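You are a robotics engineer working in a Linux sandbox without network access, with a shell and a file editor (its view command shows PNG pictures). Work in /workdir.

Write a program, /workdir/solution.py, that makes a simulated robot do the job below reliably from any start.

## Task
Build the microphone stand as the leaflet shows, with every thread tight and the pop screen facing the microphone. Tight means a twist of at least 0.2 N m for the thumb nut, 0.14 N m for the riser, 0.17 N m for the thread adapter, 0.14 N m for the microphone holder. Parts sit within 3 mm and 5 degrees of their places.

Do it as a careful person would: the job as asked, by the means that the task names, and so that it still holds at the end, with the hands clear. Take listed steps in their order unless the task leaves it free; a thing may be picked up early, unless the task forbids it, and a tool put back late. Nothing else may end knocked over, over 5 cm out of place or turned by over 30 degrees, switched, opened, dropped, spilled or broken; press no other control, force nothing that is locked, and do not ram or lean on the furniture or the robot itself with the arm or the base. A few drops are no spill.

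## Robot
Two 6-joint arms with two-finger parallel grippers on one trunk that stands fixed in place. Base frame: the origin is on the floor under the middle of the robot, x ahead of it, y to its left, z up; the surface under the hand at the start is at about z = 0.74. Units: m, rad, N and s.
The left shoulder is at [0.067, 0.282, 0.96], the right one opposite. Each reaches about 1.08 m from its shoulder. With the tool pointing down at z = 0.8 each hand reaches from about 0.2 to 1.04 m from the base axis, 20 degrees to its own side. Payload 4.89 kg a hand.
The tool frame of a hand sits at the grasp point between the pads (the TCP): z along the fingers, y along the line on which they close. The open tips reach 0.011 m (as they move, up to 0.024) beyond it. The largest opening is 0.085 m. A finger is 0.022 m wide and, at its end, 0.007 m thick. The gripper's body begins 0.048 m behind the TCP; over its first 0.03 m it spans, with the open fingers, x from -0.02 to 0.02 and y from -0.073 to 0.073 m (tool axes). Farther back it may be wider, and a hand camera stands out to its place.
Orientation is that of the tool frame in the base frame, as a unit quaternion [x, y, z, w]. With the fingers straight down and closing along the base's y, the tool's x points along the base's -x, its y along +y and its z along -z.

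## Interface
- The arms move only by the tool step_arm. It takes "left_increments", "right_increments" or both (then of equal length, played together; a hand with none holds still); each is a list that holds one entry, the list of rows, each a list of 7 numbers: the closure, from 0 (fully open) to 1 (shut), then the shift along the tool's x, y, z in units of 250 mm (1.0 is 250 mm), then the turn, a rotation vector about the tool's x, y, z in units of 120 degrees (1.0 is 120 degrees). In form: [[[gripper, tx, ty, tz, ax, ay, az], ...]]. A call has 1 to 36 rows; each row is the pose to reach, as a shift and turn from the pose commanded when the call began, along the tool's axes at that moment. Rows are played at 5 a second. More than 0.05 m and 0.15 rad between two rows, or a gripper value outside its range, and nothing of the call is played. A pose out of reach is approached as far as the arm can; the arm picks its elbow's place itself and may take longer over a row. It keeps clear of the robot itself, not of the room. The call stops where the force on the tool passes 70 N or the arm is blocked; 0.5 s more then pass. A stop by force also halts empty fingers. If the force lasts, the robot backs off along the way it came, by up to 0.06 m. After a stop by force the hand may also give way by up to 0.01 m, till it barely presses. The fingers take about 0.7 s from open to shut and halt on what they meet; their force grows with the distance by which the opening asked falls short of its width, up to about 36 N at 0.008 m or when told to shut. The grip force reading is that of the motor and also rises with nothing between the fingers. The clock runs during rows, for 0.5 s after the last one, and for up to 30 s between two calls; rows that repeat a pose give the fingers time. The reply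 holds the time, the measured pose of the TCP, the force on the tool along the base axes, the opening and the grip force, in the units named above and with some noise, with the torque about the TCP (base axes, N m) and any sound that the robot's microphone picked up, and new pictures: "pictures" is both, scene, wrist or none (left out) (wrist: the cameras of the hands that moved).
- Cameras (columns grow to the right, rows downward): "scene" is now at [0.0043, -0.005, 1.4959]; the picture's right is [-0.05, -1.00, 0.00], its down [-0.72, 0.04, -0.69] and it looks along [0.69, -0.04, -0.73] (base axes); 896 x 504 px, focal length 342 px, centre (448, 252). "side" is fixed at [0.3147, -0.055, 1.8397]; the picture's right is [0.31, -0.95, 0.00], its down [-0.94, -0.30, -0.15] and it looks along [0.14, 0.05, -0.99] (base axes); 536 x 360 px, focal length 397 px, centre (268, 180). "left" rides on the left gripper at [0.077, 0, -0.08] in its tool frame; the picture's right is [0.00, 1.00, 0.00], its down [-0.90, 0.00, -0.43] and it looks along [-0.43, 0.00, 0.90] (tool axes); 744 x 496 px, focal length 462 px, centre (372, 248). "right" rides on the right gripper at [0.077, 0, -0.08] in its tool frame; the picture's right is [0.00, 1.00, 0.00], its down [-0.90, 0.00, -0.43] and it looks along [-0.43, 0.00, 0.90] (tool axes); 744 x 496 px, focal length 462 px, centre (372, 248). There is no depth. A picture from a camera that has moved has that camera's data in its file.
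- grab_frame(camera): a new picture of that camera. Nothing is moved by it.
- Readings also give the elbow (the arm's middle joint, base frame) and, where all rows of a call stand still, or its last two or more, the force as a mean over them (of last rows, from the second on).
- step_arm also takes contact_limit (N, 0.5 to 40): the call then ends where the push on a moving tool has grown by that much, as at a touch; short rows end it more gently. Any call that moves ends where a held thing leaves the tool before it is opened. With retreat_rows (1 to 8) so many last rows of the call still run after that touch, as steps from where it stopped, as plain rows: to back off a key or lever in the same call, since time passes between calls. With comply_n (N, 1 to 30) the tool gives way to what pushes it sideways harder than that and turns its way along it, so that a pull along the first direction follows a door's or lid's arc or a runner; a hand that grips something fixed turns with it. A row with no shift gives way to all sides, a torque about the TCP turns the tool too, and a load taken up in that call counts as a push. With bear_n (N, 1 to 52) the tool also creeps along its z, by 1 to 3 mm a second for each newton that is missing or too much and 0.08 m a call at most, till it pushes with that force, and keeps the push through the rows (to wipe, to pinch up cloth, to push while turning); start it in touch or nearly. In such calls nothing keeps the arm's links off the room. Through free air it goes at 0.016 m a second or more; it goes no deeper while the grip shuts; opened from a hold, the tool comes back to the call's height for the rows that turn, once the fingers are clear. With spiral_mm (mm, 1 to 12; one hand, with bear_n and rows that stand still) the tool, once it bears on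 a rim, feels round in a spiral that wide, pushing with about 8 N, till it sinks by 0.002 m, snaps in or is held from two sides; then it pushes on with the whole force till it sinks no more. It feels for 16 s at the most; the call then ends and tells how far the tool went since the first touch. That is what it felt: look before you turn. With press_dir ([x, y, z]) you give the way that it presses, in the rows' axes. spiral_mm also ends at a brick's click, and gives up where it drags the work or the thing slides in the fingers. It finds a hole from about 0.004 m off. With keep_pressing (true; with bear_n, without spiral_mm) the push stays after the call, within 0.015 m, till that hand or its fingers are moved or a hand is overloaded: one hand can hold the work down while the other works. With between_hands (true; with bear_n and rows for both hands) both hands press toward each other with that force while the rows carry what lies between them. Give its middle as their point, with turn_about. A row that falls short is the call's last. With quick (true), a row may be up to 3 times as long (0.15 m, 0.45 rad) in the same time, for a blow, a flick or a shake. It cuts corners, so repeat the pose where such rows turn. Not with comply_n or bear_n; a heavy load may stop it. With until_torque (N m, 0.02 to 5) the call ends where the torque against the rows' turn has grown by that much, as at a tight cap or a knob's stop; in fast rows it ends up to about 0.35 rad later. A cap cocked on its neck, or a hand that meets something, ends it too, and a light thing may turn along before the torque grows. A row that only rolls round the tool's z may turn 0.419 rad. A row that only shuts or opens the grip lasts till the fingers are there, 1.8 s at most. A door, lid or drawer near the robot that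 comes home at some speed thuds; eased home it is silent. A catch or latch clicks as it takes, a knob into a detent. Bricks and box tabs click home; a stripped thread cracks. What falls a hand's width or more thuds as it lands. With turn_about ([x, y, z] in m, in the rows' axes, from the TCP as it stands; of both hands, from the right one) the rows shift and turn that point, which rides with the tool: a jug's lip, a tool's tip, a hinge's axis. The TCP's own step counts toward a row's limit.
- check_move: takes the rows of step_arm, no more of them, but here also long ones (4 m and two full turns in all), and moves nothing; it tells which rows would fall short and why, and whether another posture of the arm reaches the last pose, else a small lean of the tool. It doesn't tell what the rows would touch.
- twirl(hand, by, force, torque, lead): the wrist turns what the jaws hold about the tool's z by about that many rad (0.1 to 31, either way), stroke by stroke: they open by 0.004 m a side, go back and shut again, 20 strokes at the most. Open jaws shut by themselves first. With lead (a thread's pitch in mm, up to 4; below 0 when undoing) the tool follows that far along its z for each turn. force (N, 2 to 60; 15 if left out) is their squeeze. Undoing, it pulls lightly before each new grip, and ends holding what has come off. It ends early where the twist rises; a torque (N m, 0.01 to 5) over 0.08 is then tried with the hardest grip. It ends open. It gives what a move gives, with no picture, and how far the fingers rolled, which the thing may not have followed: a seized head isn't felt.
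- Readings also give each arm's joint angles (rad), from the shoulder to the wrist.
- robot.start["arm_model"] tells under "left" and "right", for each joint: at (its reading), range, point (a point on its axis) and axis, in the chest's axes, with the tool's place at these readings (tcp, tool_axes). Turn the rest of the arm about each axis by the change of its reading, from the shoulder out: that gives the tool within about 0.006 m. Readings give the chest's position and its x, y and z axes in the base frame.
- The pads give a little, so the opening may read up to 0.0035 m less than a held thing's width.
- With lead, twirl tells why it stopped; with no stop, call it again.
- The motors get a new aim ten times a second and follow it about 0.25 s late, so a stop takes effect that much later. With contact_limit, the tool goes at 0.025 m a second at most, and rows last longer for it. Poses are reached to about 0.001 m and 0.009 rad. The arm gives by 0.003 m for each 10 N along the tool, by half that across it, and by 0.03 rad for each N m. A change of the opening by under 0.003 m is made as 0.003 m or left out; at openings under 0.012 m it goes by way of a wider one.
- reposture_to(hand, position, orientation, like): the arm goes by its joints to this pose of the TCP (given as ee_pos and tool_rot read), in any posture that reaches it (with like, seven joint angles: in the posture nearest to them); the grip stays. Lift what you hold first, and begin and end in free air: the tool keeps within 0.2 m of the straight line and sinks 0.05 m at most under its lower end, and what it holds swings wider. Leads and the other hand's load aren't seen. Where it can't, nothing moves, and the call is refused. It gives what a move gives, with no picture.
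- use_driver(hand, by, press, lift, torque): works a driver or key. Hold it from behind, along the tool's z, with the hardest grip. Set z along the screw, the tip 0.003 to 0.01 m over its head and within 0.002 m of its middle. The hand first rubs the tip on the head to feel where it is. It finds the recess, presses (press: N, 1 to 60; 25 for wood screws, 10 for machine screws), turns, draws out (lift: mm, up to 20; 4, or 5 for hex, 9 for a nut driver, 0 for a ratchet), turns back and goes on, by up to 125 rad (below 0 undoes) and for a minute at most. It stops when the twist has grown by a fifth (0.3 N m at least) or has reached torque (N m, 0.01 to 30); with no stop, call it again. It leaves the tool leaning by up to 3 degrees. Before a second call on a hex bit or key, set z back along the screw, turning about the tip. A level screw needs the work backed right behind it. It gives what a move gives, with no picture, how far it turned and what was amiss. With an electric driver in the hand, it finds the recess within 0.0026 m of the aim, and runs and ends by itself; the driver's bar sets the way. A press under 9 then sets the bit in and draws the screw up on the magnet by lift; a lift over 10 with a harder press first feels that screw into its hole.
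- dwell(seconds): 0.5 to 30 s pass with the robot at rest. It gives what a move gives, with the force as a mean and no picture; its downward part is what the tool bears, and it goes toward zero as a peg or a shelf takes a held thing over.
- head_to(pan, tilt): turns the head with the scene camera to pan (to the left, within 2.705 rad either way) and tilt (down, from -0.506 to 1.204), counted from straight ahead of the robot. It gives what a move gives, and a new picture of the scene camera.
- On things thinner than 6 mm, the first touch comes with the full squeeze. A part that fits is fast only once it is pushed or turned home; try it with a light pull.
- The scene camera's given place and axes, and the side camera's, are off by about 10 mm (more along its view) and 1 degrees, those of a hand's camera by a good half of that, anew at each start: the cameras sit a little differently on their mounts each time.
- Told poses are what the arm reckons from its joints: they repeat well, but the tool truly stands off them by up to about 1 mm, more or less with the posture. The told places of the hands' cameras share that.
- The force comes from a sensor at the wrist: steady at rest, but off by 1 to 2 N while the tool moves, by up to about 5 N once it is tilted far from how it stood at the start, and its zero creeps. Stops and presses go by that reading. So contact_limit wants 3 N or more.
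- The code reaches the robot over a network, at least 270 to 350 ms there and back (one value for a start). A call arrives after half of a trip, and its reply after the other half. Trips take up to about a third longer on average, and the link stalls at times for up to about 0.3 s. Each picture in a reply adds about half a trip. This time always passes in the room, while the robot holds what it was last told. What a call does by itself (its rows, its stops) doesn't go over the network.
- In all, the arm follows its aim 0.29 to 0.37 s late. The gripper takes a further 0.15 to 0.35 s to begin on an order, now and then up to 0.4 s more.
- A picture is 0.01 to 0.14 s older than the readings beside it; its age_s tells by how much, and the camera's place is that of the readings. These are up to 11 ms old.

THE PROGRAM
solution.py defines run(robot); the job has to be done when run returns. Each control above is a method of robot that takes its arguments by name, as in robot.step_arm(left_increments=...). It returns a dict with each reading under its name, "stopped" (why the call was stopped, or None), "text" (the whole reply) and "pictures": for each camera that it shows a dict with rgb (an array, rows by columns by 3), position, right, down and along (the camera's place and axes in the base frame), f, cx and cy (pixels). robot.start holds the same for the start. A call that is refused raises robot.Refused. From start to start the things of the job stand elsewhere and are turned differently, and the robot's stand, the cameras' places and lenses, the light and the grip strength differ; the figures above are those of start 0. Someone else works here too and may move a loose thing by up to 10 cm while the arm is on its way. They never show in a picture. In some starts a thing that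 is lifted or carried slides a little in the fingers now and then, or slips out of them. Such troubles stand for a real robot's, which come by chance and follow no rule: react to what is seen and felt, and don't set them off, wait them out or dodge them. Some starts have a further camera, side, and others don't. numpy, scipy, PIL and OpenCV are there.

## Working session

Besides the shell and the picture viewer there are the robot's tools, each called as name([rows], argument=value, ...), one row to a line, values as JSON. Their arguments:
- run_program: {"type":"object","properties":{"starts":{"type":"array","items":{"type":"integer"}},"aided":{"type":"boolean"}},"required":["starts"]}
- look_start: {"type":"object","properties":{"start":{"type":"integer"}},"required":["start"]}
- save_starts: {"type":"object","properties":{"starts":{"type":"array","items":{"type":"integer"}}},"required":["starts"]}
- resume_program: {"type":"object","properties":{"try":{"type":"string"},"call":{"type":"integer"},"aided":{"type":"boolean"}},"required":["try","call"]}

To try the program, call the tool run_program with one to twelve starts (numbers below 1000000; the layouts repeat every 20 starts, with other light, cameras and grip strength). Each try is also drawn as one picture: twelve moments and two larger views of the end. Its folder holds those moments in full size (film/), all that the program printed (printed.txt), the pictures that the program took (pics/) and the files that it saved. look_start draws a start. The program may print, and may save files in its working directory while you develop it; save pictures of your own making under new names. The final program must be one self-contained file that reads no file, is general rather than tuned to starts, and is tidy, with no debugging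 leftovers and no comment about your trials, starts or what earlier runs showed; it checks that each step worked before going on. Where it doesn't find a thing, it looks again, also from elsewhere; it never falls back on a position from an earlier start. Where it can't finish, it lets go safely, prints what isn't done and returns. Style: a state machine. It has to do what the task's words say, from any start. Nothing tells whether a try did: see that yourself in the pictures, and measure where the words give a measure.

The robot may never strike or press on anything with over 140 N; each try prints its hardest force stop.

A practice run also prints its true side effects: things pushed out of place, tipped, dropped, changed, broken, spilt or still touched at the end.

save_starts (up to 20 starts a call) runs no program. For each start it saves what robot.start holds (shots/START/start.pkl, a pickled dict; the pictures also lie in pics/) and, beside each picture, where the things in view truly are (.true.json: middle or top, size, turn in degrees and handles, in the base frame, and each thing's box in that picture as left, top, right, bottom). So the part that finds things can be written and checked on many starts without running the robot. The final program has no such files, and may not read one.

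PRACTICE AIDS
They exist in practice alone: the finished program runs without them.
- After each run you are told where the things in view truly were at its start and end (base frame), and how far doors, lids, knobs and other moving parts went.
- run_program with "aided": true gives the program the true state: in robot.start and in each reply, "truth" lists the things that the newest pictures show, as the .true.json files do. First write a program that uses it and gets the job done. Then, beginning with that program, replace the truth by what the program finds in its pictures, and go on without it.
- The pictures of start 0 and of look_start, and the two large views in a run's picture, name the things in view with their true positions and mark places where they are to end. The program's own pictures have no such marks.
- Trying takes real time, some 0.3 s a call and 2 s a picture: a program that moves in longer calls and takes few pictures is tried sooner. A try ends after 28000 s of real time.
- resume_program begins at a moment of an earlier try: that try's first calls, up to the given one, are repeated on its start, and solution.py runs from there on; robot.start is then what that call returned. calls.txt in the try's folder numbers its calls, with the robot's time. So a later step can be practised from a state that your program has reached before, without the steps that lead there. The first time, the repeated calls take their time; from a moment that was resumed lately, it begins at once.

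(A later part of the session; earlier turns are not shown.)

```bash
cd /workdir && cat src/g_job.py
```

```text
# ------------------------------------------------------------------------------------------------
# The job
# ------------------------------------------------------------------------------------------------

WORK_AREA = np.array([0.62, 0.0, 0.74])
OVERVIEWS = [(0.40, 0.28), (0.50, 0.24), (0.34, 0.20)]
SURVEY_ROLLS = [(2.4, 1.2, -0.35), (1.8, 0.45, -1.1)]
MOST_TRIES = 14  # grips and troubles for one step


class State(Enum):
    SET_UP = auto()
    CHOOSE = auto()
    SEARCH = auto()
    PICK = auto()
    SET_DOWN = auto()
    MOUNT = auto()
    TIGHTEN = auto()
    STEADY = auto()
    VERIFY = auto()
    RECOVER = auto()
    FINISH = auto()
    END = auto()


class Job:
    """The state machine. Each state's method returns the next state, or raises Trouble."""

    def __init__(self, robot):
        self.arms = [Arm(robot, name) for name in ("left", "right")]
        for arm, other in zip(self.arms, self.arms[::-1]):
            arm.keep_out = other.linkage.hull(other.park)
        self.arm = self.arms[0]  # the one at work; the other is parked
        self.scene = None
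        self.grip = None
        self.leads = []  # places to look at before the next grip
        self.searched = 0  # places looked at in search of this step's part
        self.surveys = 0
        self.tries = 0
        self.carries = 0  # troubles with the part that is in the hand
        self.rise = None  # how far above its seat this step's part is, once it is let go there
        self.turned = 0.0  # how far it has been screwed on
        self.tight = False  # whether its thread has taken the torque
        self.steadied = 0  # how often the pop screen has been set upright

    def run(self):
        state = State.SET_UP
        while state is not State.END:
            try:
                state = getattr(self, state.name.lower())()
            except Trouble as trouble:
                print(f"{state.name.lower()}: {trouble}")
                self.tries += 1
                state = State.RECOVER if self.tries < MOST_TRIES else State.FINISH

    @property
    def step(self):
        return STEPS[self.scene.done]

    # Ways of moving and looking

    def use(self, arm):
        if arm is not self.arm:
            self.go(self.arm.park, picture=False)
            self.arm = arm

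    def go(self, goal, opening=None, picture=True):
        """Takes the working hand to a pose by a clear way, setting its fingers before it comes down."""
        arm = self.arm
        way = Space(self.scene, arm).route(arm.aim, goal, arm.gap, arm.load)
        if opening is not None and abs(opening - arm.opening) > 2 * MM:
            arm.travel(*way[:-1])
            arm.grip(opening)
            way = way[-1:]
        arm.travel(*way, picture=picture)

    def look_around(self, centre):
        """Views of a place from above, with the hand turned in different ways."""
        arm, views = self.arm, []
        space, home = Space(self.scene, arm), np.array([0.5, 0.1 * arm.linkage.side, 0])
        hang = arm.load.skin[:, 2].max() if arm.load else 0.0
        position = np.r_[centre[:2], self.scene.bench.height + 0.3 + max(hang - 0.05, 0)]
        self.surveys += 1
        for roll in SURVEY_ROLLS[self.surveys > 2 and self.surveys % 2]:
            for pull in np.arange(0, 0.25, 0.04):
                tool = arm.linkage.tool(position + unit(home - centre * [1, 1, 0]) * pull, -UP, -arm.linkage.side * roll)
                tool = tool.shifted(tool.R[:, 0] * 0.09)
                if space.room(tool, FULL_OPENING, arm.load) > 8 * MM:
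                    self.go(tool, None if arm.load else FULL_OPENING)
                    views.append(arm.view())
                    break
        return views

    def search_places(self):
        """Where to look for a part that is missing, the likeliest places first."""
        scene = self.scene
        trays = [scene.fixtures[kind].pose.p for kind in TRAYS]
        if self.step.kind not in ("bush", "plate", "washer", "nut"):
            trays.reverse()
        xs, ys = [np.linspace(low + 0.15, high - 0.15, count)
                  for low, high, count in zip(scene.bench.low, scene.bench.high, (2, 4))]
        spread = [np.array([x, y, scene.bench.height]) for x, y in product(xs, ys)]
        return [trays[0], scene.base.pose.p, trays[1], trays[0]] + sorted(spread, key=lambda p: norm(p - trays[0]))

    def calibrate_arm(self, near):
        """Calibrates the working hand's camera on the base; returns the base and the highest view of it."""
        arm, views = self.arm, []
        side, twist = arm.linkage.side, (self.tries % 3) * 20 * DEG
        for height, yaw, back in ((0.32, 0, 0.03), (0.15, -100 * side, 0.01), (0.13, 0, 0.01), (0.15, 100 * side, 0.01)):
            yaw = yaw * DEG + twist
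            arm.travel(Pose(near + UP * height - level(yaw) * back, turn(UP * yaw) @ TOOL_DOWN), picture=True)
            views.append(arm.view())
        base = calibrate(views, near)
        if base is None:
            raise Trouble(f"the {arm.name} camera can't be calibrated on the base")
        arm.travel(Pose([*arm.aim.p[:2], near[2] + 0.35], arm.aim.R), arm.park)
        return base, views[0]

    # The states

    def set_up(self):
        """Looks over the bench, calibrates the cameras and finds what stays in place."""
        overviews, (x, y) = [], OVERVIEWS[self.tries % len(OVERVIEWS)]
        for self.arm in self.arms:
            arm = self.arm
            arm.opening = FULL_OPENING
            arm.travel(Pose([*arm.aim.p[:2], max(arm.aim.p[2], 1.1)], arm.aim.R),
                       Pose([x, y * arm.linkage.side, arm.park.p[2]], TOOL_DOWN), picture=True)
            overviews.append(arm.view())
            arm.camera.balance(overviews[-1].rgb)
            arm.travel(arm.park)
        base = find_base(overviews, WORK_AREA, (0.3, 0.3))
        if base is None:
            raise Trouble("the base isn't to be seen")
        high_views = list(overviews)
        for self.arm in self.arms:
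            base, view = self.calibrate_arm(np.r_[base.pose.p[:2], WORK_AREA[2]])
            high_views.append(view)
        for view in high_views:
            view.mask_hand()
        centre = base.pose.p
        fixtures = {kind: find_tray(overviews, kind, centre + EY * 0.26 * side, (0.2, 0.15))
                    for kind, side in zip(TRAYS, (1, -1))}
        fixtures["leaflet"] = find_leaflet(high_views, centre + EX * 0.25, (0.2, 0.25))
        for kind, thing in fixtures.items():
            if thing is None:
                raise Trouble(f"the {kind} isn't to be seen")
        self.scene = Scene(find_bench(overviews, centre), base, fixtures)
        self.leads, self.tries = [fixtures[kind].pose.p for kind in reversed(TRAYS)], 0
        return State.CHOOSE

    def choose(self):
        """Decides whether to look or to grip next, and plans the grip."""
        scene = self.scene
        if scene.done == len(STEPS) or self.tries >= MOST_TRIES:
            return State.FINISH
        if self.leads:
            return State.SEARCH
        absent = all(thing.kind != self.step.kind for thing in scene.loose)
        if absent or (scene.missing and scene.done == 0 and self.searched < 3):
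            places = self.search_places()
            if self.searched >= len(places):
                print(f"no {self.step.kind} is to be seen")
                return State.FINISH
            self.leads.append(places[self.searched])
            self.searched += 1
            return State.SEARCH
        plan = plan_step(scene, self.arms, self.step)
        if plan is None:
            self.leads += [thing.middle for thing in scene.loose if thing.kind == self.step.kind][:1]
            raise Trouble(f"there is no clear way to grip a {self.step.kind}")
        self.use(plan[0])
        self.grip = plan[1]
        self.tries += 1
        return State.PICK

    def search(self):
        """Surveys the next place of interest."""
        centre = self.leads.pop(0)
        if abs(centre[1]) > 0.12:
            self.use(self.arms[int(centre[1] < 0)])
        views = self.look_around(centre)
        if len(views) > 1:
            self.scene.take_in(views, centre)
        return State.CHOOSE

    def pick(self):
        """Looks at the part from close by, grips it and lifts it."""
        arm, grip, scene = self.arm, self.grip, self.scene
        thing, arm.part = grip.thing, grip.part
        self.go(grip.tool.shifted(-grip.tool.z * grip.standoff), grip.opening)
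        expected = thing.middle
        if not scene.sight_loose(arm.view(), thing):
            scene.loose.remove(thing)
            raise Trouble(f"the {thing.kind} isn't where it was seen")
        if norm(thing.middle - expected) > 3 * MM:
            return State.CHOOSE
        tool = grip.tool
        hover = tool.shifted(-tool.z * grip.standoff)
        scene.failed.append(tool)
        if arm.feel(hover, tool) and (tool.p - arm.pose.p) @ tool.z > min(3, 0.3 * grip.part.band[1]) * MM:
            arm.feel(hover, limit=15)
            raise Trouble(f"the fingers met something on their way to the {thing.kind}")
        arm.squeeze()
        if not arm.holds():
            arm.grip(grip.opening)
            arm.feel(hover, limit=15)
            raise Trouble(f"the fingers didn't close on the {thing.kind}")
        scene.loose.remove(thing)
        x, _, z = arm.pose.to_local(thing.pose.p)
        arm.load, self.carries = Thing(thing.kind, Pose([x, grip.hold.p[1], z], grip.hold.R)), 0
        if arm.feel(arm.aim.shifted(UP * 0.03), limit=15, pace=5 * MM):
            self.let_go(grip.opening - grip.part.width * MM)
            arm.feel(hover, limit=15)
            raise Trouble(f"the {thing.kind} is stuck")
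        scene.failed.pop()
        return State.MOUNT if grip.place is None else State.SET_DOWN

    def let_go(self, play, fall=False):
        """Opens the fingers and notes where the part should be, so that the arms keep clear of it till it is seen."""
        arm, scene = self.arm, self.scene
        thing = Thing(arm.load.kind, arm.aim @ arm.load.pose, 0.9)
        arm.release(play)
        if thing.kind == self.step.kind and norm((thing.pose.p - scene.seated(self.step).pose.p)[:2]) < 5 * MM:
            self.rise = 0.0
            return
        drop = (thing.skin[:, 2] - scene.floor(thing.skin)).min()
        if fall or drop < 3 * MM:
            thing.pose = thing.pose.shifted(-UP * drop)
            thing.standing = thing.kind != "pop screen" and bool(abs(thing.pose.z[2]) > np.cos(3 * DEG))
        scene.loose.append(thing)
        self.leads.append(thing.middle)

    def insert(self, tool, entry):
        """Slides the load down onto or into its place; returns whether it went there."""
        arm = self.arm
        slim = arm.load.kind == "pop screen"
        for radius in np.array([0, 2, 3, 3.5] if slim else [0]) * MM:
            if radius:
                arm.seek(radius)
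            arm.feel(tool, limit=4 if slim else 12, pace=3 * MM if slim else 4 * MM)
            if (arm.pose.p - tool.p)[2] < entry - 5 * MM:
                return True
        return False

    def set_down(self):
        """Puts the part in the hand down at a free place, upright if it can."""
        arm, place, scene = self.arm, self.grip.place, self.scene
        kind = arm.load.kind
        grip = Grip(Thing(kind, arm.aim @ arm.load.pose), arm.part, arm.load.pose, (arm.part.width + 14) * MM)
        if place is None or self.carries:
            space = Space(scene, arm)
            place = plan_place(space, grip, free_spots(space, grip.thing))[1]
        if place is None:
            raise Trouble(f"there is no place for the {kind}")
        self.go((place @ arm.load.pose.inverse()).shifted(UP * 0.03))
        view = arm.view()
        arm.load = sight_load(view, arm.load)
        if kind == "pop screen" and place.tilt < 45 * DEG:
            scene.sight_block(view, Thing(kind, view.tool @ arm.load.pose))
            tool = Pose(scene.in_block(0).p, place.R) @ arm.load.pose.inverse()
            arm.feel(tool.shifted(UP * 0.022))
            if not self.insert(tool, 17 * MM):
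                raise Trouble("the pop screen didn't go into its block")
        else:
            tool = place @ arm.load.pose.inverse()
            if not arm.feel(tool.shifted(UP * 0.025), tool.shifted(UP * 0.008)):
                arm.feel(tool.shifted(-UP * 0.003), limit=4, pace=1.5 * MM)
        self.let_go(14 * MM)
        arm.travel(arm.aim.shifted(-arm.aim.z * grip.standoff), pace=0.012)
        return State.CHOOSE

    def line_up(self, hover):
        """Brings the part in the hand over its seat by sight; returns the hand's pose with the part seated."""
        arm, scene = self.arm, self.scene
        goal = plan_mount(Space(scene, arm), self.step, arm.load.pose, arm.linkage.roll(arm.aim))[1]
        if goal is None:
            self.carries += 3
            raise Trouble(f"the {self.step.kind} can't be mounted from this grip")
        on_base = scene.base.pose.inverse() @ goal
        self.go((goal @ arm.load.pose.inverse()).shifted(hover))
        for _ in range(3):
            view = arm.view()
            if not scene.sight_base([view], [Thing(arm.load.kind, view.tool @ arm.load.pose)]):
                scene.sight_base(self.look_around(scene.base.pose.p), search=True)
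                raise Trouble("the base wasn't where it was seen")
            arm.load = sight_load(view, arm.load)
            tool = scene.base.pose @ on_base @ arm.load.pose.inverse()
            miss = arm.aim.inverse() @ tool.shifted(hover)
            if norm(miss.p) < 3 * MM and norm(turn_vector(miss.R)) < 0.03:
                break
            arm.travel(tool.shifted(hover), pace=0.01, picture=True)
        return tool

    def mount(self):
        """Lowers the part onto its seat, or starts it on its thread, and lets go."""
        arm, step = self.arm, self.step
        part, entry = PARTS[step.kind], step.entry * MM
        tool = self.line_up(UP * (entry + 14 * MM))
        tool = tool.shifted(tool.R[:, 0] * (0, 1, -1)[self.carries % 3] * (3 if step.kind == "pop screen" else 0.7) * MM)
        seat = self.scene.seated(step).pose.p
        if arm.feel(tool.shifted(UP * (entry + 8 * MM))):
            raise Trouble(f"something is in the way of the {step.kind}")
        if part.torque:
            touched = arm.feel(tool, limit=4, pace=2.5 * MM)
            if touched:
                arm.screw(seat, FIRST_TURN)
            entered = touched and arm.is_held_down()
        else:
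            tips = (tool.p + tool.z * tip_reach(arm.gap) - seat)[2]
            entered = self.insert(tool.shifted(UP * max(0.3 * MM, 0.5 * MM - tips)), entry)
        if not entered:
            raise Trouble(f"the {step.kind} didn't go onto its place")
        self.rise, self.turned, self.tight = min((arm.pose.p - tool.p)[2], entry), FIRST_TURN, False
        arm.release(9 * MM)
        return State.TIGHTEN if part.torque else State.VERIFY

    def tighten(self):
        """Takes the part squarely on its thread's axis and screws it tight."""
        arm, step = self.arm, self.step
        part = arm.part = PARTS[step.kind]
        height = self.rise + part.tips[0] * MM + tip_reach(part.width * MM)
        tool = arm.linkage.tool(self.scene.seated(step).pose.p + UP * height, -UP, arm.linkage.roll(arm.aim))
        if norm(tool.p - arm.aim.p) > 15 * MM:
            self.go(tool.shifted(UP * 0.05), (part.width + 9) * MM, picture=False)
        if arm.feel(tool) and norm(tool.p - arm.pose.p) > 2 * MM:
            raise Trouble(f"the fingers met something on their way to the {step.kind}")
        for _ in range(4):
            rolled, self.tight = arm.twirl()
            self.turned += rolled
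            if self.tight:
                return State.VERIFY
        raise Trouble(f"the {step.kind} doesn't get tight")

    def steady(self):
        """Fences the pop screen in, by its faces and then by its rim, till it stands upright in its socket's play."""
        arm, seat = self.arm, self.scene.seated(self.step).pose
        for yaw, width, wide, tips in ((0, 6.5 * MM, 28 * MM, 0.21), (np.pi / 2, 68 * MM, FULL_OPENING, 0.192)):
            tools = [seat @ Pose(UP * (tips + tip_reach(width)), turn(UP * (yaw + flip)) @ TOOL_DOWN) for flip in (0, np.pi)]
            tool = min(tools, key=lambda tool: abs(arm.linkage.roll(tool)))
            hover = Pose(seat.p + UP * 0.275, tool.R)
            arm.travel(Pose([*arm.aim.p[:2], max(hover.p[2], arm.aim.p[2])], arm.aim.R), hover, pace=0.015)
            arm.grip(wide)
            if not arm.feel(tool):
                arm.grip(width + 1.4 * MM)
                arm.play([tool] * 12)
                arm.grip(wide)
        return State.VERIFY

    def verify(self):
        """Checks by sight that the part is on its seat, and by its turns that a thread is home."""
        arm, step, scene = self.arm, self.step, self.scene
        part, seated, views = PARTS[step.kind], scene.seated(step), []
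        height = seated.skin[:, 2].max() + max(self.rise, 0) + 0.045
        arm.travel(Pose([*arm.aim.p[:2], max(height, arm.aim.p[2])], arm.aim.R), pace=0.015, picture=True)
        for roll in (None, 0.0, -1.8, 1.8):
            if roll is not None:
                self.go(arm.linkage.tool(np.r_[seated.pose.p[:2], height + 0.03], -UP, roll))
            views.append(arm.view())
            scene.sight_base(views[-1:], [seated])
            seen = scene.sight_seated(views[-2:], step)
            rise = seen and seen.pose.p[2] - seated.pose.p[2]
            if seen and (abs(rise) < 0.6 * SEATED or len(views) > 2):
                break
        all_turns = self.tight and self.turned * part.pitch > 0.8 * 2 * np.pi * step.entry
        self.rise = 0.0 if rise is None and all_turns else rise
        if self.rise is None:
            self.leads.append(scene.base.pose.p)
            raise Trouble(f"the {step.kind} isn't on its place")
        if part.torque and not (self.tight and self.rise < (SEATED if all_turns else 0.5 * SEATED)):
            self.tries += 1
            return State.TIGHTEN if self.tries < MOST_TRIES else State.FINISH
        if step.kind == "pop screen" and self.rise < SEATED and seen.pose.tilt > 0.8 * DEG and self.steadied < 4:
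            self.steadied += 1
            return State.STEADY
        rise, self.rise, self.turned, self.tight = self.rise, None, 0.0, False
        if rise > SEATED:
            scene.loose.append(Thing(step.kind, seated.pose.shifted(UP * rise), 0.6, standing=True))
            return State.CHOOSE
        scene.done += 1
        scene.failed.clear()
        self.tries = self.searched = 0
        return State.CHOOSE

    def recover(self):
        """Gets the hand clear after a trouble, and goes on from what it finds."""
        arm = self.arm
        place = arm.aim.p
        if arm.load and not arm.holds():
            self.let_go(9 * MM, fall=True)
        elif not arm.load and arm.opening < arm.gap - 2 * MM:
            arm.grip(arm.gap + 9 * MM)
        if self.scene is None:
            return State.SET_UP
        if self.rise is not None:
            return State.VERIFY
        arm.feel(Space(self.scene, arm).raised(arm.aim, place[2] + 0.03), limit=15)
        if arm.load:
            self.carries += 1
            arm.squeeze()
            return State.MOUNT if self.grip.place is None and self.carries < 3 else State.SET_DOWN
        if not self.leads:
            self.leads.append(place)
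        return State.CHOOSE

    def finish(self):
        """Lets go of what is held, parks the arms and tells what isn't done."""
        arm = self.arm
        for action in (self.set_down, self.lower_load, self.park):
            try:
                if arm.load or action == self.park:
                    action()
            except Trouble as trouble:
                print(f"finish: {trouble}")
        left = STEPS[self.scene.done if self.scene else 0:]
        print("not mounted: " + ", ".join(step.kind for step in left) if left else "the stand is built")
        return State.END

    def lower_load(self):
        """Lowers the load where it is till it touches, and lets go of it."""
        arm = self.arm
        if arm.holds():
            arm.feel(Pose([*arm.aim.p[:2], self.scene.bench.height + 0.02], arm.aim.R), limit=4)
        arm.release(14 * MM)

    def park(self):
        arm = self.arm
        if arm.opening < arm.gap - 2 * MM:
            arm.grip(arm.gap + 9 * MM)
        if self.scene:
            self.go(arm.park, picture=False)
        else:
            arm.travel(Pose([*arm.aim.p[:2], max(arm.aim.p[2], 1.1)], arm.aim.R), arm.park)


def run(robot):
    Job(robot).run()
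```

```bash
cd /workdir && cat src/e_arms.py src/b_parts.py src/b_tool.py
```

```text
# ------------------------------------------------------------------------------------------------
# The arms
# ------------------------------------------------------------------------------------------------

ROLL_LIMIT = 2.85
FIRST_TURN = 2.9  # by which a thread is started before the fingers let go of it


class Trouble(Exception):
    """A move or a step didn't go as planned."""


class Linkage:
    """Where an arm's links are for a pose of its tool, with the elbow up and the wrist above the hand."""

    def __init__(self, model, chest, side):
        points = np.array(model["point"]) + chest
        self.side, self.shoulder = side, points[0]
        across = np.array(model["axis"][1])
        self.upper = norm(np.cross(points[3] - points[1], across))
        self.fore = norm(np.cross(points[4] - points[3], across))
        self.offset = abs((points[5] - points[0]) @ across)
        self.wrist = norm(points[5] - points[4])
        self.neck = abs((points[6] - points[5]) @ model["axis"][5])
        self.hand = abs((np.array(model["tcp"]) + chest - points[5]) @ model["axis"][6])

    def wrist_axes(self, position, pointing):
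        """The wrist's centre, the elbow's axis and the direction from which the hand's roll is counted."""
        centre = position - pointing * self.hand
        out = centre - self.shoulder
        azimuth = heading(out) + self.side * np.arcsin(self.offset / max(norm(out[:2]), self.offset))
        across = level(azimuth + np.pi / 2)
        return centre, across, unit(np.cross(pointing, across))

    def roll(self, tool):
        zero = self.wrist_axes(tool.p, tool.z)[2]
        return np.arctan2(np.cross(zero, -tool.R[:, 0]) @ tool.z, zero @ -tool.R[:, 0])

    def tool(self, position, pointing, roll):
        x = -turn(pointing * roll) @ self.wrist_axes(position, pointing)[2]
        return Pose(position, np.c_[x, np.cross(pointing, x), pointing])

    def links(self, tool):
        """The arm as capsules (end, end, radius) from the hand up, or None where it can't take the pose."""
        centre, across, zero = self.wrist_axes(tool.p, tool.z)
        outward = across * self.side
        second = centre - zero * self.neck
        first = second + outward * self.wrist
        line = first - self.shoulder - outward * (self.wrist - self.offset)
        span = norm(line)
        if not 0.24 < span < 0.992 * (self.upper + self.fore) or abs(tool.z @ across) > 0.9:
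            return None
        along = (span ** 2 + self.upper ** 2 - self.fore ** 2) / (2 * span)
        elbow = self.shoulder + unit(line) * along + np.cross(unit(line), across) * np.sqrt(self.upper ** 2 - along ** 2)
        return [(tool.p - tool.z * 0.18, centre - tool.z * 0.025, 0.052),
                (centre, second - zero * 0.025, 0.052),
                (second, first + outward * 0.04, 0.056),
                (first, elbow, 0.054),
                (elbow + outward * 0.01, elbow - outward * 0.16, 0.068),
                (elbow - outward * self.offset, self.shoulder - outward * self.offset, 0.066)]

    def hull(self, tool):
        """Points on the surface of the arm and of its open hand."""
        ways = unit(np.array([way for way in product((-1.0, 0, 1), repeat=3) if any(way)]))
        rings = [centre + ways * radius for a, b, radius in self.links(tool)
                 for centre in np.linspace(a, b, 2 + int(norm(b - a) / 0.06))]
        return np.concatenate(rings + [tool.to_world(box_corners(gripper_boxes(FULL_OPENING)).reshape(-1, 3))])

    def between(self, start, goal, shares):
        """Poses on the straight way from start to goal, rolling the way that the wrist allows."""
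        rolls = self.roll(start), self.roll(goal)
        return [self.tool(start.p + (goal.p - start.p) * s, unit(start.z + (goal.z - start.z) * s),
                          rolls[0] + (rolls[1] - rolls[0]) * s) for s in shares]

    def distance(self, start, goal):
        """The shift and the turn on the way from start to goal."""
        poses = self.between(start, goal, np.linspace(0, 1, 5))
        return norm(goal.p - start.p), sum(norm(turn_vector(a.R.T @ b.R)) for a, b in zip(poses, poses[1:]))


class Arm:
    """One arm with its gripper and camera."""

    ROWS_PER_CALL = 34

    def __init__(self, robot, name):
        self.robot, self.name = robot, name
        side = 1 if name == "left" else -1
        self.linkage = Linkage(robot.start["arm_model"][name], np.array(robot.start["chest position"]), side)
        self.park = self.linkage.tool(np.array([0.3, 0.32 * side, 1.2]), -UP, 0.0)
        self.keep_out = np.zeros((0, 3))  # the other arm in its park
        self.camera = Camera()
        self.reply = robot.start
        self.bias = np.zeros(3)  # of the position read, from the one that goes with the pictures
        self.aim = self.pose
        self.opening = self.gap
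        self.load = None  # the part held, in the tool frame
        self.part = None  # how it is held

    def reading(self, name):
        return self.reply[f"{self.name}_{name}"]

    @property
    def pose(self):
        return Pose(self.reading("ee_pos") - self.bias, Rotation.from_quat(self.reading("tool_rot")).as_matrix())

    @property
    def gap(self):
        return self.reading("finger_gap")

    def holds(self):
        """Whether the fingers, told to close, have halted on the part."""
        return self.opening + MM < self.gap and -4.5 < self.gap / MM - self.part.width < 2

    def call(self, control, **arguments):
        try:
            self.reply = getattr(self.robot, control)(**arguments)
        except self.robot.Refused as refusal:
            raise Trouble(f"the {self.name} arm refused a move: {refusal}") from refusal
        return self.reply["stopped"]

    def play(self, poses, pictures="none", **options):
        """Plays one call of rows; returns why it was stopped, if it was."""
        closure = float(np.clip(1 - self.opening / FULL_OPENING, 0, 1))
        steps = [self.aim.inverse() @ pose for pose in poses]
        rows = [[closure, *(step.p / 0.25).tolist(), *(turn_vector(step.R) / (120 * DEG)).tolist()] for step in steps]
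        stopped = self.call("step_arm", pictures=pictures, **{f"{self.name}_increments": [rows]}, **options)
        self.aim = self.pose if stopped else poses[-1]
        if self.load and not self.holds():
            raise Trouble(f"the {self.load.kind} has slipped out of the fingers")
        return stopped

    def follow(self, waypoints, pace, repeats, picture=False, **options):
        """Plays eased straight moves whose longest step is pace; returns why they were stopped, if they were."""
        rows = []
        for start, goal in zip([self.aim, *waypoints], waypoints):
            shift, rotation = self.linkage.distance(start, goal)
            count = int(np.ceil(1.3 * max(shift / pace, rotation / 0.13))) + (shift > 2 * MM or rotation > 0.01)
            time = np.arange(1, count + 1) / max(count, 1)
            rows += self.linkage.between(start, goal, time - 0.3 * np.sin(2 * np.pi * time) / (2 * np.pi))
        rows += [waypoints[-1]] * repeats
        stopped = None
        while rows and not stopped:
            turns = np.cumsum([norm(turn_vector(a.R.T @ b.R)) for a, b in zip([self.aim] + rows, rows)])
            count = min(self.ROWS_PER_CALL, int(np.searchsorted(turns, 2.9)))
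            batch, rows = rows[:count], rows[count:]
            stopped = self.play(batch, "wrist" if picture and not rows else "none", **options)
        return stopped

    def travel(self, *waypoints, pace=0.044, picture=False):
        """Moves through free air."""
        stopped = self.follow(waypoints, pace, 2 if picture else 1, picture)
        if stopped:
            raise Trouble(f"the {self.name} arm was stopped: {stopped}")
        miss = self.aim.inverse() @ self.pose
        if norm(miss.p) > 2.5 * MM or norm(turn_vector(miss.R)) > 0.015:
            self.aim = self.pose
            if norm(miss.p) > 15 * MM or norm(turn_vector(miss.R)) > 0.06:
                raise Trouble(f"the {self.name} arm fell short of its goal")

    def feel(self, *waypoints, limit=5.0, pace=4 * MM):
        """Moves slowly; returns whether it stopped at a touch."""
        return bool(self.follow(waypoints, pace, 1, contact_limit=limit))

    def grip(self, opening):
        self.opening = float(np.clip(opening, 0, FULL_OPENING))
        self.play([self.aim] * 3)

    def squeeze(self):
        self.grip((self.part.width - self.part.squeeze) * MM)

    def release(self, play):
        """Lets go of the load, opening this much wider than it is."""
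        self.load = None
        self.grip(self.part.width * MM + play)

    def seek(self, radius):
        """Bears down lightly and circles, so that the foot of the load can sink into a hole nearby."""
        start, foot = self.aim, (self.aim @ self.load.pose).p
        rows = [start.turned(turn(UP * 0.05 * np.sin(5 * np.pi * s)), foot).shifted(level(8 * np.pi * s) * radius * s)
                for s in np.linspace(0, 1, 33)]
        self.play(rows + [start] * 2, bear_n=max(2.0 + self.reading("force")[2], 1.0), press_dir=(-start.R[2]).tolist())
        self.aim = Pose([*start.p[:2], self.pose.p[2]], start.R)

    def screw(self, axis, angle):
        """Turns the hand clockwise about an upright axis, bearing on it lightly and following a thread."""
        start = self.aim.shifted(-UP * 0.5 * MM)
        angles = np.r_[np.linspace(0, angle, int(angle / 0.12) + 2), angle]
        lead = -UP * self.part.pitch * MM / (2 * np.pi)
        self.play([start.turned(turn(-UP * a), axis).shifted(lead * a) for a in angles], until_torque=0.1)

    def is_held_down(self):
        """Tries a light pull."""
        start, height = self.aim, self.pose.p[2]
        self.play([start.shifted(UP * 2 * MM)] * 3)
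        rise = self.pose.p[2] - height
        self.play([start])
        return rise < 0.8 * MM

    def twirl(self):
        """Screws on, stroke by stroke; returns how far the fingers rolled and whether the torque was reached."""
        stopped = self.call("twirl", hand=self.name, by=20.0, lead=self.part.pitch, torque=self.part.torque)
        self.aim, self.opening = self.pose, self.gap
        return self.reply["fingers rolled"], "torque asked" in (stopped or "")

    def view(self):
        """The picture that came with the last move, or else a new one; the hand must be at rest in free air."""
        if self.name not in (self.reply.get("pictures") or {}):
            self.play([self.aim] * 2, "wrist")
        view = View(self.reply["pictures"][self.name], self.camera, self.gap)
        self.bias, self.aim = self.reading("ee_pos") - view.tool.p, view.tool
        return view

# ------------------------------------------------------------------------------------------------
# The kit, drawn in millimetres
# ------------------------------------------------------------------------------------------------

STUD_ANGLES = np.array([-30, 90, 210]) * DEG
STUDS = [level(angle) * 54 for angle in STUD_ANGLES]
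SOCKET = np.array([0, -60, 0])  # for the pop screen, on the base
BLOCK = np.array([85, 30, 9])  # for the pop screen, on its tray
TRAY_HEIGHT = 9 * MM
POST_HEIGHT = 16 * MM
BASE_HEIGHT = 20 * MM
ON_EDGE = turn(EX * np.pi / 2)


def at(x, y, z=0):
    return Pose(np.array([x, y, z]) * MM)


def rectangle(x0, x1, y0, y1):
    return np.array([(x1, y1), (x0, y1), (x0, y0), (x1, y0)])


def ring_shape(outer, inner, height, chamfer, lead):
    return Shape(Lathe([(inner + lead, 0), (outer - chamfer, 0), (outer, chamfer), (outer, height - chamfer),
                        (outer - chamfer, height), (inner + lead, height), (inner, height - lead), (inner, lead)]))


def socket():
    return Prism(square(18.8, SOCKET[:2]), 19, 36, [square(7.9, SOCKET[:2])])


def base_shape():
    disc = Lathe([(0, 2), (77.9, 2), (77.9, 16), (74, 19.9), (0, 19.9)])
    studs = [Lathe([(0, 19), (3.9, 19), (3.9, 61.6), (2.7, 62.8), (0, 62.8)], at(*stud)) for stud in STUDS]
    return Shape(disc, *studs, socket(), spacing=2 * MM)


def plate_shape():
    arm, hub = 12.1, 22.1
    root = np.arcsin(arm / hub)
    rim = []
    for angle, stud in zip(STUD_ANGLES, STUDS):
        rim.append(circle(arm, stud[:2], angle - np.pi / 2, angle + np.pi / 2, 16))
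        rim.append(circle(hub, (0, 0), angle + root, angle + 120 * DEG - root, 8))
    boss = Lathe([(0, 5), (12.9, 5), (12.9, 19.2), (11.9, 20.2), (3.9, 20.2), (3.9, 26.9), (2.7, 28.1), (0, 28.1)])
    return Shape(Prism(np.concatenate(rim), 0, 6, [circle(4.5, stud[:2], count=20) for stud in STUDS]), boss)


def pop_screen_shape():
    rod = Lathe([(0, 17), (2.9, 17), (2.9, 59.5), (5.8, 59.5), (6.8, 60.5), (6.8, 94), (5.8, 95), (2.9, 95),
                 (2.9, 165), (0, 165)])
    disc = Lathe([(0, -1), (30.5, -1), (30.5, -3), (33, -3), (33.9, -2.1), (33.9, 2.1), (33, 3), (30.5, 3), (30.5, 1),
                  (0, 1)], Pose(UP * 198 * MM, ON_EDGE))
    return Shape(Prism(square(7.4), 0, 18), rod, disc, spacing=1.8 * MM)


def peg(x, y, radius, height):
    return Lathe([(0, 8), (radius, 8), (radius, 8.4 + height), (radius - 0.6, 9 + height), (0, 9 + height)], at(x, y))


def post(x, y):
    return Lathe([(0, 8), (8, 8), (8, 16), (3.4, 16), (3.4, 19.4), (2.8, 20), (0, 20)], at(x, y))


def washer_tray_shape():
    pegs = [peg(x, y, 3.2, 6) for x in (-105, -50, 5) for y in (-95, -40, 90)]
    posts = [post(x, 25) for x in (-105, -50, 5)] + [post(*(level(a * DEG)[:2] * 54 + [70, 0])) for a in (0, 120, 240)]
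    return Shape(Prism(rectangle(-135, 135, -130, 130), 0, 9), *pegs, *posts, spacing=2 * MM)


def tray_block():
    return Prism(square(18.3, BLOCK[:2]), 8, 26.2, [square(8, BLOCK[:2])])


def collar_tray_shape():
    pegs = [peg(-95, -70, 3.8, 7), peg(-95, 70, 3.8, 7), peg(-20, 70, 6.7, 6), post(-95, 0)]
    cup = Lathe([(12.8, 8), (18.8, 8), (18.8, 24), (17.8, 25), (12.8, 25)], at(-20, 0))
    return Shape(Prism(rectangle(-135, 135, -110, 110), 0, 9), *pegs, cup, tray_block(), spacing=2 * MM)


SHAPES = {
    "base": base_shape(),
    "socket": Shape(socket()),
    "block": Shape(tray_block()),
    "bush": ring_shape(11, 4.4, 12.1, 1.3, 1.3),
    "plate": plate_shape(),
    "washer": ring_shape(12, 4.4, 4, 0.5, 0.5),
    "nut": Shape(Lathe([(4.1, 0), (8.3, 0), (8.3, 4.6), (13.1, 4.6), (13.6, 5.1), (13.6, 14.5), (13.1, 15), (4.1, 15)])),
    "riser": Shape(Lathe([(4, 0), (11, 0), (11, 7), (11.3, 8), (11.3, 30), (11, 31), (11, 37.8), (4.6, 37.8),
                          (4.6, 50.6), (3.2, 52), (0, 52), (0, 12), (4, 12)])),
    "collar": ring_shape(14.9, 5.2, 5.2, 0.8, 1),
    "adapter": Shape(Lathe([(4.8, 0), (10.5, 0), (11.2, 0.7), (11.2, 17), (10.2, 18), (7.8, 18), (7.8, 23.8), (6.5, 25.1),
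                            (0, 25.1), (0, 12), (4.8, 12)])),
    "holder": Shape(Lathe([(8, 0), (12.3, 0), (12.3, 8.3), (16, 14), (16, 36.8), (13.6, 36.8), (12.4, 35.6),
                           (12.4, 13.7), (0, 13.7), (0, 10), (8, 10)])),
    "microphone": Shape(Lathe([(0, 0), (11.8, 0), (11.8, 54), (17, 67.6), (17, 89.8), (13.6, 96.2), (0, 99)]),
                        spacing=2 * MM),
    "windscreen": Shape(Lathe([(17, 0), (23.8, 0), (24.8, 1), (24.8, 29.3), (20.7, 37), (12.6, 42.5), (0, 44), (0, 29),
                               (17, 29)]), spacing=2 * MM),
    "pop screen": pop_screen_shape(),
    "washer tray": washer_tray_shape(),
    "collar tray": collar_tray_shape(),
    "leaflet": Shape(Prism(rectangle(0, 297, -210, 210), -4, 0, frame=Pose(UP * 4 * MM, turn(-EY * 61 * DEG))),
                     Prism(rectangle(5, 150, -210, 210), 0, 4), spacing=5 * MM),
}


@dataclass(frozen=True)
class Part:
    """How a kind of part looks and is handled, in millimetres."""

    tone: str
    width: float  # between the fingers
    band: tuple  # the heights between which it has that width
    tips: tuple  # heights of the finger tips for a grip from above, best first
    reversible: bool = False
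    torque: float = 0.0  # N m to which its thread is tightened
    pitch: float = 0.0
    squeeze: float = 8  # how far the opening asked falls short of its width
    symmetry: int = 24  # how many of its turns about the upright are tried; all are alike


PARTS = {
    "bush": Part("red", 22, (1.3, 10.8), (3, 5, 7), reversible=True, squeeze=3.5),
    "plate": Part("grey", 26, (7, 19), (8, 11, 14), symmetry=3),
    "washer": Part("grey", 24, (0.5, 3.5), (-1.5, 0.8), reversible=True),
    "nut": Part("brass", 27, (5, 14.5), (4, 6.5, 9), torque=0.3, pitch=1.25),
    "riser": Part("grey", 22.6, (8, 30), (14, 19, 24), torque=0.22, pitch=1.25),
    "collar": Part("blue", 30, (0.8, 4.4), (-1.5, 0.8), reversible=True),
    "adapter": Part("brass", 22.4, (1, 17), (4, 7, 10), torque=0.26, pitch=1.59),
    "holder": Part("grey", 32, (14, 36.8), (15, 20, 26), torque=0.22, pitch=0.94),
    "microphone": Part("grey", 34, (67.6, 89.8), (66, 72, 78)),
    "windscreen": Part("blue", 50, (1, 29), (12, 16, 20), squeeze=5),
    "pop screen": Part("grey", 6.5, (164, 232), (210, 198), symmetry=2),
}
POP_BY_SLEEVE = Part("grey", 13.6, (61, 94), ())


@dataclass(frozen=True, eq=False)
class Step:
    """One part of the leaflet's steps, in millimetres."""

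    kind: str
    seat: np.ndarray  # where its underside ends up, in the frame of the base
    entry: float  # how far above its seat it meets what it goes on


def on_studs(kind, height, entry):
    return [Step(kind, stud + UP * height, entry) for stud in STUDS]


STEPS = [
    *on_studs("bush", 20, 43),
    Step("plate", UP * 32, 31),
    *on_studs("bush", 38, 25),
    *on_studs("washer", 50, 13),
    *on_studs("nut", 54, 7.5),
    Step("riser", UP * 52, 4.9),
    Step("collar", UP * 90, 14),
    Step("adapter", UP * 95, 4.8),
    Step("holder", UP * 113, 2.8),
    Step("microphone", UP * 127.3, 23),
    Step("windscreen", UP * 197, 29),
    Step("pop screen", SOCKET + UP * 20, 16),
]


# ------------------------------------------------------------------------------------------------
# The gripper's outline
# ------------------------------------------------------------------------------------------------

FULL_OPENING = 85.2 * MM
CAMERA_IN_TOOL = Pose([0.077, 0, -0.08], turn(-EY * 25.46 * DEG) @ turn(UP * 90 * DEG))


def tip_reach(gap):
    """How far the finger tips reach beyond the TCP at this opening."""
    return np.sqrt((57.5 * MM) ** 2 - (gap / 2 - 5.7 * MM) ** 2) - 33 * MM


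def gripper_boxes(gap):
    """Low and high corners, in the tool frame, of boxes that enclose the hand; the pads come first."""
    half, tip = gap / 2 / MM, tip_reach(gap) / MM
    finger = [((-6.5, half, tip - 10), (6.5, half + 7.5, tip)),
              ((-11, half, tip - 38), (11, half + 7.5, tip - 1.5)),
              ((-9, half + 5, tip - 40), (9, half + 17, tip - 11)),
              ((-21, half, tip - 62), (21, half + 34, tip - 36))]
    boxes = []
    for low, high in finger:
        boxes += [(low, high), ((low[0], -high[1], low[2]), (high[0], -low[1], high[2]))]
    span = 66 + half / 4
    boxes += [((-12, -half - 47, -60), (12, half + 47, -38)), ((-24, -span, -100), (24, span, -46)),
              ((-58, -43, -150), (45, 43, -78)), ((40, -26, -128), (108, 26, -66))]
    return np.array(boxes) * MM


def box_corners(boxes):
    return np.stack([boxes[:, picks, (0, 1, 2)] for picks in product((0, 1), repeat=3)], 1)


def box_distances(boxes, points):
    """For each box, the signed distance to the nearest of the points."""
    along = np.ascontiguousarray(points.T)
    excess = np.maximum(boxes[:, 0, :, None] - along, along - boxes[:, 1, :, None])
    outside = np.sqrt((np.maximum(excess, 0) ** 2).sum(1))
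    return (outside + np.minimum(excess.max(1), 0)).min(1, initial=np.inf)


def segment_distance(a, b, points):
    share = np.clip((points - a) @ (b - a) / ((b - a) @ (b - a)), 0, 1)
    return norm(points - a - share[:, None] * (b - a)).min(initial=np.inf)


def pads_shape():
    """The ends of the open fingers, in the tool frame."""
    tip, half = tip_reach(FULL_OPENING) / MM, FULL_OPENING / 2 / MM
    face = np.concatenate([[(11, tip - 13)], circle(4.85, (6.15, tip - 4.85), 0, np.pi / 2, 5),
                           circle(4.85, (-6.15, tip - 4.85), np.pi / 2, np.pi, 5), [(-11, tip - 13)]])
    shape = Shape(*[Prism(face, *sorted(side * np.array([half + 0.1, half + 6.6])), frame=Pose(R=ON_EDGE))
                    for side in (-1, 1)], spacing=MM)
    shape.creases = shape.creases[shape.creases[:, 0, 2] > (tip - 11) * MM]
    return shape


SHAPES["pads"] = pads_shape()
```

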